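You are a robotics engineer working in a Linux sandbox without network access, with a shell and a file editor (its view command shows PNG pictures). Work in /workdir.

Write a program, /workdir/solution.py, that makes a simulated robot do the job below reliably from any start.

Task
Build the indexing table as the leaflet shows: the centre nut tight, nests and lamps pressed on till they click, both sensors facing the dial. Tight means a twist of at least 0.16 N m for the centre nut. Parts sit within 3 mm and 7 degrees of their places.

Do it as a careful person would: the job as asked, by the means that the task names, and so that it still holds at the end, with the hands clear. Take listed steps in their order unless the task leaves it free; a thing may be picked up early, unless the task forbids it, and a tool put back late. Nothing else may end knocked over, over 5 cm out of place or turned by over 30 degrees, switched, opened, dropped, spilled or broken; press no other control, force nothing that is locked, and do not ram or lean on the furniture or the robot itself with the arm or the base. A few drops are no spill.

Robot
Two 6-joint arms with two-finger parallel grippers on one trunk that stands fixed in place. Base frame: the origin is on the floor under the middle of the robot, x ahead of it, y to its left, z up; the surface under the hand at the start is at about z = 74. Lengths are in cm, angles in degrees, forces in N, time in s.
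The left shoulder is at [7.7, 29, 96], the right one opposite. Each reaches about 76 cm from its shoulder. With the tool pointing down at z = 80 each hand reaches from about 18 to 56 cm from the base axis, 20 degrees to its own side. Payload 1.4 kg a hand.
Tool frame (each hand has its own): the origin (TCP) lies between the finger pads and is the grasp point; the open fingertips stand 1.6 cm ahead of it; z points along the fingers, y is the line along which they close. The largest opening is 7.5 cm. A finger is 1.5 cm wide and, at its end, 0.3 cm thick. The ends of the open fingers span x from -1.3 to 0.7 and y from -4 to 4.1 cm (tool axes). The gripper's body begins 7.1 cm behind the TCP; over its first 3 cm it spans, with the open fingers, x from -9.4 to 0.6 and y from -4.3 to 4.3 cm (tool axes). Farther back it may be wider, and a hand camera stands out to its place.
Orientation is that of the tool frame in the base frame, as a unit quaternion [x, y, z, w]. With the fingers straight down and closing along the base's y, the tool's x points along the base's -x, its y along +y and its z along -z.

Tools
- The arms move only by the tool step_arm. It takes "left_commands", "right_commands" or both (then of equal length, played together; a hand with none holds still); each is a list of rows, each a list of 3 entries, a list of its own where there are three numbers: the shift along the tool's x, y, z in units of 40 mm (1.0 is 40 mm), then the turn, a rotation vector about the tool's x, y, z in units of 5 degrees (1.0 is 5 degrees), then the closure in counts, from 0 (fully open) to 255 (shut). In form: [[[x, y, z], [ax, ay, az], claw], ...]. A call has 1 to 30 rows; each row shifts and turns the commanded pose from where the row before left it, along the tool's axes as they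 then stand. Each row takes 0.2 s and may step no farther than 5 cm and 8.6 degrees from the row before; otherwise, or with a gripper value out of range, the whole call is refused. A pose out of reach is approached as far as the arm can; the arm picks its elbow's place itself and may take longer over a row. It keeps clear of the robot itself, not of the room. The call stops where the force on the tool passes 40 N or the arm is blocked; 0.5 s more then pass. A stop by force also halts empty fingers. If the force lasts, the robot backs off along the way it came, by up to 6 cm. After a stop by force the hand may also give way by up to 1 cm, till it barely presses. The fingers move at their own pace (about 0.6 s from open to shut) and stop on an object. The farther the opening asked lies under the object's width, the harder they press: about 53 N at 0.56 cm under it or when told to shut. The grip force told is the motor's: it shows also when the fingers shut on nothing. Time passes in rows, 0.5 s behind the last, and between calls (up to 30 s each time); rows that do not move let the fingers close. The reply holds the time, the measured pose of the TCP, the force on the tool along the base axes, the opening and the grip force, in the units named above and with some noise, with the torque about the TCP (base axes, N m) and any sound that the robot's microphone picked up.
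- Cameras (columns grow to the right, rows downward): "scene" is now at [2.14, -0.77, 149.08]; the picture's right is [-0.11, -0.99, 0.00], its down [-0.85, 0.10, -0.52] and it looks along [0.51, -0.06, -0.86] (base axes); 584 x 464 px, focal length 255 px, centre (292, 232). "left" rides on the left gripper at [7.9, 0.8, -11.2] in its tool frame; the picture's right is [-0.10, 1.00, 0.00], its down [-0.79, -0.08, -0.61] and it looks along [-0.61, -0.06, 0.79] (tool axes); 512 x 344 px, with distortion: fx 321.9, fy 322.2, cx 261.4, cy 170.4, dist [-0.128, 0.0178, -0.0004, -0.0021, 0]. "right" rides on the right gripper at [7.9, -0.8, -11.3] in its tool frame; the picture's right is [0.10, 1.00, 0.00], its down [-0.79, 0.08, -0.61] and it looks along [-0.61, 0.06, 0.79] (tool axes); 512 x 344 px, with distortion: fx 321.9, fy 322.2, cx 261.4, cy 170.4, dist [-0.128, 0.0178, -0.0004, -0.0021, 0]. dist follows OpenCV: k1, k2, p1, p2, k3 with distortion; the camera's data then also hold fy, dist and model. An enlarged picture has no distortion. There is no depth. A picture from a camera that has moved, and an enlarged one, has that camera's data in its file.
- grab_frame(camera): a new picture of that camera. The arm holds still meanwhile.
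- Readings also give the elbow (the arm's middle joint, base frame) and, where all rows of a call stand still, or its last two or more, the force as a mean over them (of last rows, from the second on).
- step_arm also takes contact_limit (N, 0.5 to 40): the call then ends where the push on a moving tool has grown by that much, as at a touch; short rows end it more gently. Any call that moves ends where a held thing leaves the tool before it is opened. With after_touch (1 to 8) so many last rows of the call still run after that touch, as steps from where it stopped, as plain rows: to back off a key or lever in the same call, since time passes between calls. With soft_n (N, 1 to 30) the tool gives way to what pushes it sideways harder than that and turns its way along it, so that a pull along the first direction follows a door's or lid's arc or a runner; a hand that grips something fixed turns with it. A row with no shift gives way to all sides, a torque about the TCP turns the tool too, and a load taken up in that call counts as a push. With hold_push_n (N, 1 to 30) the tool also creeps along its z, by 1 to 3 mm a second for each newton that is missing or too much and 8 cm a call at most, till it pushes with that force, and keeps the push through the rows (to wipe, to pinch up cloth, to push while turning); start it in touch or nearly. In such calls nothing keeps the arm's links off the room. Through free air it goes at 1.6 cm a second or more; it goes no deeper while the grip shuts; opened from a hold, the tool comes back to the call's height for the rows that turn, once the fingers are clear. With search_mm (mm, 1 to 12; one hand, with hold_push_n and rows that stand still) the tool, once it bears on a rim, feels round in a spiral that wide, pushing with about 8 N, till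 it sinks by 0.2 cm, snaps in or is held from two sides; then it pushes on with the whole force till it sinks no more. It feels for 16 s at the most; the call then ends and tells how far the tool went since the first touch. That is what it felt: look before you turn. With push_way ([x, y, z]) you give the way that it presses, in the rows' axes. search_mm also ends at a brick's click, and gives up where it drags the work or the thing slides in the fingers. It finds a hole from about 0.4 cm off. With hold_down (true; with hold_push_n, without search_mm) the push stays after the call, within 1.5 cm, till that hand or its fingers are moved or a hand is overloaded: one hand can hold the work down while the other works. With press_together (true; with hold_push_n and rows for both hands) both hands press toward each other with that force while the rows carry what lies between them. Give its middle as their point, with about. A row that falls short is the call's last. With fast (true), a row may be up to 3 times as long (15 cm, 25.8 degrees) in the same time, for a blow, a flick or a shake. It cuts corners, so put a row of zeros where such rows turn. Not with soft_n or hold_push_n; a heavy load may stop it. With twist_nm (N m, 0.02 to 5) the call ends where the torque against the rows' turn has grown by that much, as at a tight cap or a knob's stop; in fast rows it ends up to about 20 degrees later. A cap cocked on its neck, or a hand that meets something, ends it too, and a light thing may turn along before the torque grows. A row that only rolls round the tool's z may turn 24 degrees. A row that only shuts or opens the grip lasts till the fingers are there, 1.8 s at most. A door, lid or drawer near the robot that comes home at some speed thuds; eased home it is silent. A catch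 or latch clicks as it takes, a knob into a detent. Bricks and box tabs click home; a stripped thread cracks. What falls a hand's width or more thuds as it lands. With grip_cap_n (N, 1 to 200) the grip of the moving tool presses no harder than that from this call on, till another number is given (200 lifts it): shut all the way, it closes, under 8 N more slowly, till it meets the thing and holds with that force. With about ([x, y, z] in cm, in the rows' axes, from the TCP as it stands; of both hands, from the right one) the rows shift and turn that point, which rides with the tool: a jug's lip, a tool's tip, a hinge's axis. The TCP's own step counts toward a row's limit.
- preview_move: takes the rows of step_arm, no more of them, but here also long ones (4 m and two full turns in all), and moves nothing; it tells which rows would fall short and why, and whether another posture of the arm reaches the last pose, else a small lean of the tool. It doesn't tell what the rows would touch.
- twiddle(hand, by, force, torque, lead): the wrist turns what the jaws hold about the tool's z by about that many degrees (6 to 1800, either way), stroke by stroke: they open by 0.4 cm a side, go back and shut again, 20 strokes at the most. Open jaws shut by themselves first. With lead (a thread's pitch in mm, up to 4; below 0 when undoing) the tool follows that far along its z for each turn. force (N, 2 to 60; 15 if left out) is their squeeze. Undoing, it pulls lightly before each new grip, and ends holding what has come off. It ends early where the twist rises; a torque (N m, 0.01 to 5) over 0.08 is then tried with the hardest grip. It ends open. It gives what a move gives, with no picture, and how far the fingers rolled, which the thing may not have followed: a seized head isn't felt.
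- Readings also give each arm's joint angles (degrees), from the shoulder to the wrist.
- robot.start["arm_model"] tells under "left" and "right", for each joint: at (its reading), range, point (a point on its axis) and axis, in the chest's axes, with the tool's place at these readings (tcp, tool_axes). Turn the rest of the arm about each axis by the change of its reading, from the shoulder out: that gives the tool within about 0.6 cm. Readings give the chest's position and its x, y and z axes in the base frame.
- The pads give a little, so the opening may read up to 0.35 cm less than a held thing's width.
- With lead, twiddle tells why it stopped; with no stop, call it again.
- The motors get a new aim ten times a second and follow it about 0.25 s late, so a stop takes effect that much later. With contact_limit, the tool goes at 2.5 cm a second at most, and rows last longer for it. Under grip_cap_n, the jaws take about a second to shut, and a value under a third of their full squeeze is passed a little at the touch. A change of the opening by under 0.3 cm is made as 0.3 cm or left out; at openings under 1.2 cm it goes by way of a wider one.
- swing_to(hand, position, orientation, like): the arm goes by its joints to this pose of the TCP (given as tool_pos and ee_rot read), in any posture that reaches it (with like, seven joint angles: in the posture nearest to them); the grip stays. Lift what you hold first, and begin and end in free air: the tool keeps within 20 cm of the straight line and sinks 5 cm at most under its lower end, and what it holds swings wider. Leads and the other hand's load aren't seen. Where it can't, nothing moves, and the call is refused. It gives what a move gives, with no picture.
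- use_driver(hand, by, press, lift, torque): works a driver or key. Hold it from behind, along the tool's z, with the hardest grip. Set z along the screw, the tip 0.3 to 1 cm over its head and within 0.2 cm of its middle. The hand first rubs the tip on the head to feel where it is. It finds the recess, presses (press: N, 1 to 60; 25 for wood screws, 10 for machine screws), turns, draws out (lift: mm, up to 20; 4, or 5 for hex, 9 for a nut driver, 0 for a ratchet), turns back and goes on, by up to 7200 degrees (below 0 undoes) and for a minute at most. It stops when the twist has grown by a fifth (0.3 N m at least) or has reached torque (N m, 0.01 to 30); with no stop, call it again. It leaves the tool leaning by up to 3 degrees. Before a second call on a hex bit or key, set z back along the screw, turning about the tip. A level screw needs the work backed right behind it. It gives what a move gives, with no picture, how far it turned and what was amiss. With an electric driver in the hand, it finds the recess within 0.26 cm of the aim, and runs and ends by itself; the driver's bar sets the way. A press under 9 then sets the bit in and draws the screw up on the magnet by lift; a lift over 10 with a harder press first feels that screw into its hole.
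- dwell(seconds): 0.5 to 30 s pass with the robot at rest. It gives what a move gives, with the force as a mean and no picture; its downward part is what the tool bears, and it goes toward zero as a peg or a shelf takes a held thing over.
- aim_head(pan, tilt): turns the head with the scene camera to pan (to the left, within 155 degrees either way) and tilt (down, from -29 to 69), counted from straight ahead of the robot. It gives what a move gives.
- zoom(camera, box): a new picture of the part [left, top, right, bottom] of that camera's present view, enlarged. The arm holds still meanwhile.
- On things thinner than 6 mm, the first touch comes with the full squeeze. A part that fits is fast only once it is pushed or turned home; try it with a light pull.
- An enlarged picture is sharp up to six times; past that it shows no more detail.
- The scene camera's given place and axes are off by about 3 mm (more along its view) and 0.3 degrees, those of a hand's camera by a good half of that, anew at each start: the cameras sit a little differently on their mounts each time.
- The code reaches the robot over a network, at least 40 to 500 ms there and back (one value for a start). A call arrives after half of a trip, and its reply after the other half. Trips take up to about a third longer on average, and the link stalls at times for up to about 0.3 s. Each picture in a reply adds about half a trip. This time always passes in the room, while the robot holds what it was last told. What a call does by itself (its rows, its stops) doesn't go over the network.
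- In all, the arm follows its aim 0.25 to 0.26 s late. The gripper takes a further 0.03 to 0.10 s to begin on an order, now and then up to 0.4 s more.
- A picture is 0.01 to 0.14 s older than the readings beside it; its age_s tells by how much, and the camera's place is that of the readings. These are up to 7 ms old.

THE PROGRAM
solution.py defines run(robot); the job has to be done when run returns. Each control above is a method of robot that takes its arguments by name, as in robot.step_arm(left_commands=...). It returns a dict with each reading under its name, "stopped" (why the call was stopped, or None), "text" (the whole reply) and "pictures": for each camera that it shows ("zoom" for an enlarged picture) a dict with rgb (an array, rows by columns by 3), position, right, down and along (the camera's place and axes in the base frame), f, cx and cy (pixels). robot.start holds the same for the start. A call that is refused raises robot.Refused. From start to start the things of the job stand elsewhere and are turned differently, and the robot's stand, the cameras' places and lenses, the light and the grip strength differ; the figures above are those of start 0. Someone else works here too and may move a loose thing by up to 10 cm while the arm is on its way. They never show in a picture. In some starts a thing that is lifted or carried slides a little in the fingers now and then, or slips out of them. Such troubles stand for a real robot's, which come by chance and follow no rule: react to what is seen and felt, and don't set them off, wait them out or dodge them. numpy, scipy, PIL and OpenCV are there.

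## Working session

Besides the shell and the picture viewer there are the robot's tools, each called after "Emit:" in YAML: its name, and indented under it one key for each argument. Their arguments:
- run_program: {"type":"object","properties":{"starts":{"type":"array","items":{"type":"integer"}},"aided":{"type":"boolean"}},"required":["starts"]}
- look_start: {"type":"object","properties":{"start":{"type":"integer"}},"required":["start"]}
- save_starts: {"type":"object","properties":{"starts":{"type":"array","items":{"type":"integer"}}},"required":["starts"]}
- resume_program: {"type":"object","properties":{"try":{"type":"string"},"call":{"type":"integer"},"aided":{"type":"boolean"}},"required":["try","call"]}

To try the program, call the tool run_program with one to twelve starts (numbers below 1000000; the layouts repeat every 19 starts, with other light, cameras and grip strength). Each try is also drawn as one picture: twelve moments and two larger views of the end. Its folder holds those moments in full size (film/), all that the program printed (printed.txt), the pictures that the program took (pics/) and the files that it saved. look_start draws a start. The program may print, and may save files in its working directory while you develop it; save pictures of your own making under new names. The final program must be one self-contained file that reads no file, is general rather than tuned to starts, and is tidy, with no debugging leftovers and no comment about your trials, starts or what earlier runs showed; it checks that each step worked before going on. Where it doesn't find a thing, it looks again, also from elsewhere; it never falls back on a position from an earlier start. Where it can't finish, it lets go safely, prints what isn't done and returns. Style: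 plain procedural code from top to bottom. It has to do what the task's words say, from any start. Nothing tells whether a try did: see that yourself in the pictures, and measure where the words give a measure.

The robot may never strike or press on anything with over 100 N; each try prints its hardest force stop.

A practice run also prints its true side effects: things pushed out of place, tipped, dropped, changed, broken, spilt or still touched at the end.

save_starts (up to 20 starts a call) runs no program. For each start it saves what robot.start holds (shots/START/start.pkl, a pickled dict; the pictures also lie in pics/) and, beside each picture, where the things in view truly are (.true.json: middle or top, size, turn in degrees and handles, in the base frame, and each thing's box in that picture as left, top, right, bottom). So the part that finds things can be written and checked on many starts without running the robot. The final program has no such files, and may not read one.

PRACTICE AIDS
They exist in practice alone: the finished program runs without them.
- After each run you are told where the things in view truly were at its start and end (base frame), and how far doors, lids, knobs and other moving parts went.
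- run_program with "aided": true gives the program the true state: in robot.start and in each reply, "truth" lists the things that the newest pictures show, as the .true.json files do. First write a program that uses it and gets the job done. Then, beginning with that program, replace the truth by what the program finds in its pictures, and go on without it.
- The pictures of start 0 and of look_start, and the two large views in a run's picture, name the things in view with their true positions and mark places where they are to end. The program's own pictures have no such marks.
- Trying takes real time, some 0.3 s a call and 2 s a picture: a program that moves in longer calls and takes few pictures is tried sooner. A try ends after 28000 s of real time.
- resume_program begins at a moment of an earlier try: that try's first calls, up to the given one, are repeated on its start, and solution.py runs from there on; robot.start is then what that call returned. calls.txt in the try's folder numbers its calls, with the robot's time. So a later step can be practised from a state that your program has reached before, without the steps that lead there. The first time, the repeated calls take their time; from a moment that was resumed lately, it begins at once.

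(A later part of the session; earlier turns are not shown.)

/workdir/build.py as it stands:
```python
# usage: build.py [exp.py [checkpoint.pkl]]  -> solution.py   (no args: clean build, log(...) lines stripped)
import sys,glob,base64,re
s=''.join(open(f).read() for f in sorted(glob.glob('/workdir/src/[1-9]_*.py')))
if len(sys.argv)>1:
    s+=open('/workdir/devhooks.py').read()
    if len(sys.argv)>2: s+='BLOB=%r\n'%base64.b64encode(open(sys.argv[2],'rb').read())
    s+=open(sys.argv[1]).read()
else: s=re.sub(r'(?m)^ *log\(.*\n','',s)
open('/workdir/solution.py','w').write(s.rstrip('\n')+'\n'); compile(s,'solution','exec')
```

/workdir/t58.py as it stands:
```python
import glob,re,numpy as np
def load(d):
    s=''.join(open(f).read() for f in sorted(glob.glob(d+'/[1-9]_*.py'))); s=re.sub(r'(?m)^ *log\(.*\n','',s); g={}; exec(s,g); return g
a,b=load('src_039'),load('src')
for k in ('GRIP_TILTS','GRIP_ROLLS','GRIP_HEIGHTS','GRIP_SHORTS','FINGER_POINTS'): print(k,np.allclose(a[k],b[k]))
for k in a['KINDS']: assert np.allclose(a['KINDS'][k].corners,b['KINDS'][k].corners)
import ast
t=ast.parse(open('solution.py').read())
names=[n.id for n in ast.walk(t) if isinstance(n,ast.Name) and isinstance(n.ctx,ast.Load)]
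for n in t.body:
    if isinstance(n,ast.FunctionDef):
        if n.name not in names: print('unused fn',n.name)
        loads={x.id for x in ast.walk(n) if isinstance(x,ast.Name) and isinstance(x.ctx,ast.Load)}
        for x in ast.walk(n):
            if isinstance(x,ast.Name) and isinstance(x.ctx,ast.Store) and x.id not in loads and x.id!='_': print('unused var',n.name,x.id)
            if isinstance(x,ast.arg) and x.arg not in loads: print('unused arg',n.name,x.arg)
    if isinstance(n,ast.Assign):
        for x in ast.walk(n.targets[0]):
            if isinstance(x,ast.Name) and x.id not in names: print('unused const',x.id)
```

```bash
cd /workdir; ls; wc -l solution.py src/*.py; df -h . | tail -1; ls runs | tail -15
```

```text
a1.py
a2.py
a3.py
a4.py
a5.py
build.py
cal.pkl
cal2.pkl
dev.py
devhooks.py
dims.py
e1.py
e2.py
e3.py
e4.py
e_1.py
e_2.py
e_3.py
e_4.py
e_5.py
ed.py
endv.py
lg.sh
lib.py
mont.py
pf.py
pics
r18.sh
rep.sh
runs
shots
solution.py
solution_040.py
src
src_038
src_039
src_040
src_ctx10
src_ctx11
src_ctx13
src_ctx6
src_ctx7
src_ctx8
src_ctx9
start0
t1.py
t10.py
t11.py
t12.py
t13.py
t14.py
t15.py
t16.py
t17.py
t18.py
t19.py
t2.py
t20.py
t21.py
t22.py
t23.py
t24.py
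t25.py
t26.py
t27.py
t28.py
t29.py
t3.py
t30.py
t31.py
t32.py
t33.py
t34.py
t35.py
t36.py
t37.py
t38.py
t39.py
t4.py
t40.py
t41.py
t42.py
t43.py
t44.py
t45.py
t46.py
t47.py
t48.py
t49.py
t5.py
t50.py
t51.py
t52.py
t53.py
t54.py
t55.py
t56.py
t57.py
t58.py
t59.py
t6.py
t60.py
t61.py
t62.py
t63.py
t64.py
t65.py
t66.py
t67.py
t7.py
t8.py
t9.py
v
vis.py
x1.py
x10.py
x11.py
x12.py
x13.py
x14.py
x15.py
x16.py
x17.py
x18.py
x2.py
x3.py
x4.py
x5.py
x6.py
x7.py
x8.py
x9.py
xf.py
  2036 solution.py
    90 src/1_geometry.py
   186 src/2_shapes.py
   288 src/3_vision.py
   220 src/4_survey.py
   335 src/5_arms.py
   269 src/6_plan.py
    60 src/7_steps.py
   499 src/8_moves.py
   119 src/9_job.py
  4102 total
/dev/vda        252G   32G   51G  39% /
043_start54
043_start73
043_start92
044_start240
044_start241
044_start242
044_start243
044_start244
044_start245
044_start246
044_start247
044_start248
044_start249
044_start250
044_start251
```

```bash
cd /workdir; python3 endv.py 044; cat endv.py; cat src/9_job.py; cat src/7_steps.py
```

```text
# end views of a clean run from the last head zoom tiles
from lib import *
import glob,re,json,sys
ims=[]
for d in sorted(glob.glob('runs/%s_start*'%sys.argv[1]),key=lambda d:int(d.split('start')[1])):
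    fs=sorted(glob.glob(d+'/pics/*.png'),key=lambda f:int(re.findall(r'pics/(\d+)',f)[0]))
    last=max(i for i,f in enumerate(fs) if 'scene' in f); views=[]
    for f in fs[last+1:]:
        j=json.load(open(f[:-3]+'json')); j=j.get('camera_data',j); rgb=cv2.imread(f)
        if rgb.shape[1]!=584: break
        views.append(as_view(dict(j,rgb=rgb)))
    v=stitched(views); hsv=cv2.cvtColor(v['rgb'].astype(np.uint8),cv2.COLOR_BGR2HSV)
    x,y=project(v,np.array([48,4,80.])).astype(int); 
    sub=hsv[y-120:y+160,x-260:x+260]; m=(sub[...,1]>170)&(sub[...,2]>70); r,c=np.nonzero(m); x,y=int(np.median(c))+x-260,int(np.median(r))+y-120
    im=np.ascontiguousarray(v['rgb'][y-135:y+115,x-170:x+170].astype(np.uint8)); cv2.putText(im,d.split('start')[1],(4,14),0,.5,(0,255,255),1); ims.append(im)
while len(ims)%4: ims.append(ims[0]*0)
cv2.imwrite('v/a.png',np.vstack([np.hstack(ims[i:i+4]) for i in range(0,len(ims),4)]))

# ---------------------------------------------------------------- the job

def carry(job, plan, step):
    log('CARRY', plan.part.kind, '->', step.name if plan.spot is None else (plan.spot[:2, 3], round(lean_of(plan.spot))), plan.arm.hand, 'tilt', GRIP_TILTS[plan.choice[1]], 'short', GRIP_SHORTS[plan.choice[1]], 'cost', plan.cost, 'from', plan.part.pose[:3, 3], 'lean', round(lean_of(plan.part.pose)))
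    for arm in job.arms.values():
        if arm is not plan.arm:
            park(job, arm)
    plan.part.failures.append(plan.choice)
    pick_up(job, plan.arm, plan.part, plan.grip)
    if plan.arm.load is not None and plan.spot is None:
        put_on(job, plan.arm, step)
    elif plan.arm.load is not None:
        put_down(job, plan.arm, plan.spot)
    plan.part.failures.pop()


def best_plan(job, parts, step):
    """A plan that gets one of these parts on its way, or clears away a neighbour that makes this awkward."""
    plan = cheapest(plan_carry(job, part, step) for part in parts)
    part, limit = plan.part, max(AWKWARD, plan.cost - AWKWARD / 2)
    others = [other for other in loose_parts(job) if other is not part and other.moves < 3]
    others = sorted(others, key=lambda other: norm(other.pose[:2, 3] - part.pose[:2, 3]))[:5]
    groups = [[other] for other in others] + [others[:count] for count in range(2, len(others) + 1)]
    for group in groups if plan.cost > AWKWARD else ():
        if plan_carry(job, part, step, scenery(job, part, *group)).cost < limit:
            easier = cheapest(plan_carry(job, other) for other in group)
            if easier.cost < limit:
                return easier
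    return plan


def shut_in(job, part):
    """Whether a part will be much more awkward to take once the steps before its own are done."""
    steps = list(job.steps.values())
    last = max(index for index, step in enumerate(steps) if step.kind == part.kind)
    built = [SimpleNamespace(kind=step.kind, pose=seat_of(job, step)) for step in steps[:last]]
    costs = []
    for parts in (built, []):
        grounds = grounds_of(job, placed(BASE, job.base) + solids_of(parts))
        costs.append(min((grip_costs(arm, part.kind, part.pose, grounds) + askew(part.kind, 30)).min()
                         for arm in job.arms.values()))
    return costs[0] > min(costs[1] + 1.6, AWKWARD)


def next_plan(job, step):
    """What to carry next: a part that the table would shut in, else the step's own or what blocks it."""
    for part in loose_parts(job) if not done_steps(job) else ():
        if part.moves < 2 and shut_in(job, part):
            plan = best_plan(job, [part], None)
            if np.isfinite(plan.cost):
                return plan
    parts = loose_parts(job, step.kind)
    require(parts, "it is not in sight")
    plan = best_plan(job, [part for part in parts if part.astray] or parts, step)
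    require(np.isfinite(plan.cost), "no hand gets at it")
    return plan


def clear_hands(job):
    """After a setback: lets go of what is stuck, puts down what else is held, and frees the fingers."""
    for arm in job.arms.values():
        if arm.load is not None and holds_fast(job, arm):
            let_go(job, arm)
        spots = [] if arm.load is None else [flat(*spot) for spot in free_spots(job, arm.load)]
        spots.sort(key=lambda spot: turn_costs(job, arm, spot, turns_of(arm.load.kind), 0).min())
        for spot in spots:
            if arm.load is not None:
                with suppress(RuntimeError, job.robot.Refused):
                    put_down(job, arm, spot)
        arm.load = None
        set_gap(job, arm, arm.asked_gap or arm.gap + JAW_PLAY)


def work(job):
    """Does the steps in their order. It looks round first, after each setback and when all is built."""
    setbacks, stale = Counter(), True
    for _ in range(150):
        step = next_step(job)
        try:
            if stale:
                clear_hands(job)
                look_round(job)
            elif step:
                carry(job, next_plan(job, step), step)
            else:
                return
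            stale = step is not None and next_step(job) is None
        except Exception as trouble:
            name = step.name if step else "last look"
            print(f"{name}: {trouble}")
            log('TROUBLE', name, trouble, '' if type(trouble) is RuntimeError else 'CRASH ' + traceback.format_exc()); shot(job, 'trouble%d' % _N[1])
            setbacks[name], stale = setbacks[name] + 1, True
            if setbacks[name] > 6:
                return


def new_job(robot):
    steps = leaflet_steps()
    parts = [SimpleNamespace(kind=step.kind, pose=None, astray=False, clicked=False, moves=0, failures=[])
             for step in steps.values()]
    job = SimpleNamespace(robot=robot, base=None, steps=steps, parts=parts, accepted=[],
                          arms={hand: new_arm(hand, robot.start) for hand in SIDES},
                          wide={hand: as_view(robot.start["pictures"][hand]) for hand in SIDES})
    for arm in job.arms.values():
        stay(job, arm)
    return job


def run(robot):
    job = new_job(robot)
    work(job)
    for _ in range(2):
        with suppress(RuntimeError, robot.Refused):
            clear_hands(job)
            for arm in job.arms.values():
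                park(job, arm)
    undone = [step.name for step in job.steps.values() if step.part is None]
    print("Not done: " + ", ".join(undone) if undone else "The indexing table is built.")

# ---------------------------------------------------------------- the steps of the leaflet

THREAD_LENGTH = 0.7
THREAD_PITCH = 0.125


def leaflet_steps():
    """Each step: the kind of part, the step that it sits on (None: the base plate), its pose on
    that, how far it slides down, how it is fastened, and how high it rests until then."""
    def step(name, kind, on, seat, rise, fasten=None, rest=0.0):
        return SimpleNamespace(name=name, kind=kind, on=on, seat=seat, rise=rise, fasten=fasten, rest=rest,
                               part=None, yaw=0.0)

    steps = [step("tall bush", "tall bush", None, flat(), 7.7),
             step("short bush", "short bush", None, flat(0, -7), 3.3),
             step("crank", "crank", None, flat(0, -7, 1.2, -90), 2.1),
             step("star wheel", "star wheel", None, flat(z=1.8), 5.9),
             step("dial", "dial", "star wheel", flat(z=2.6), 3.3),
             step("centre nut", "nut", None, flat(z=6.7), 1.0, "screw", THREAD_LENGTH)]
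    stations = {"blue": 90, "green": 0, "yellow": -90, "red": 180}
    steps += [step("nest for " + shade, "nest", "dial", flat(yaw=yaw) @ flat(5.35, 0, 0.6), 0.6, "click")
              for shade, yaw in stations.items()]
    steps += [step(shade + " workpiece", shade + " workpiece", "nest for " + shade, flat(z=1.05), 0.85)
              for shade in stations]
    posts = {"far": flat(9.6, 0, 0, 180), "left": flat(0, 9.6, 0, -90)}
    steps += [step(side + " post", "post", None, seat, 1.5) for side, seat in posts.items()]
    steps += [step(side + " sensor", "sensor", side + " post", flat(z=6.2), 1.0) for side in posts]
    steps += [step("green lamp", "green lamp", None, flat(8.5, -12.5, 1.4), 0.7, "click", 0.42),
              step("red lamp", "red lamp", "green lamp", flat(z=3.25), 0.75, "click", 0.42)]
    return {entry.name: entry for entry in steps}


def seat_of(job, step):
    """The pose that a step's part is to have; what it sits on may be turned within its play."""
    below = job.steps.get(step.on)
    return (seat_of(job, below) @ flat(yaw=below.yaw) if below else job.base) @ step.seat


def done_steps(job):
    return [step for step in job.steps.values() if step.part is not None]


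def next_step(job):
    return next((step for step in job.steps.values() if step.part is None), None)


def loose_parts(job, kind=None):
    return [part for part in job.parts if kind in (None, part.kind) and part.pose is not None
            and all(part is not step.part for step in job.steps.values())]


def restack(job):
    for step in done_steps(job):
        step.part.pose = seat_of(job, step) @ flat(yaw=step.yaw)


def rides_on(job, step, carrier):
    return step is carrier or (step.on is not None and rides_on(job, job.steps[step.on], carrier))
numpy/_core/fromnumeric.py:3860: RuntimeWarning: Mean of empty slice.
  return _methods._mean(a, axis=axis, dtype=dtype,
numpy/_core/_methods.py:144: RuntimeWarning: invalid value encountered in scalar divide
  ret = ret.dtype.type(ret / rcount)
Traceback (most recent call last):
  File "/workdir/endv.py", line 14, in <module>
    sub=hsv[y-120:y+160,x-260:x+260]; m=(sub[...,1]>170)&(sub[...,2]>70); r,c=np.nonzero(m); x,y=int(np.median(c))+x-260,int(np.median(r))+y-120
                                                                                                 ~~~^^^^^^^^^^^^^^
ValueError: cannot convert float NaN to integer
```

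View /workdir/v/a.png

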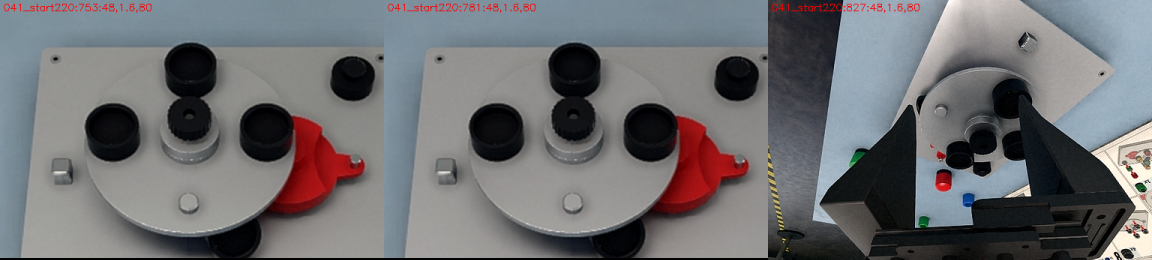

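```bash
cd /workdir; python3 build.py; python3 t58.py; grep -n "log(\|shot(\|open(\|import " solution.py | head -30; cp solution.py solution_045.py; rm -rf src_045; cp -r src src_045
```

```text
GRIP_TILTS True
GRIP_ROLLS True
GRIP_HEIGHTS True
GRIP_SHORTS True
FINGER_POINTS True
unused fn run
9:from collections import Counter
10:from contextlib import suppress
11:from types import SimpleNamespace
13:import cv2
14:import numpy as np
15:from scipy.ndimage import maximum_filter1d
16:from scipy.optimize import least_squares
17:from scipy.spatial import ConvexHull
18:from scipy.spatial.transform import Rotation
```

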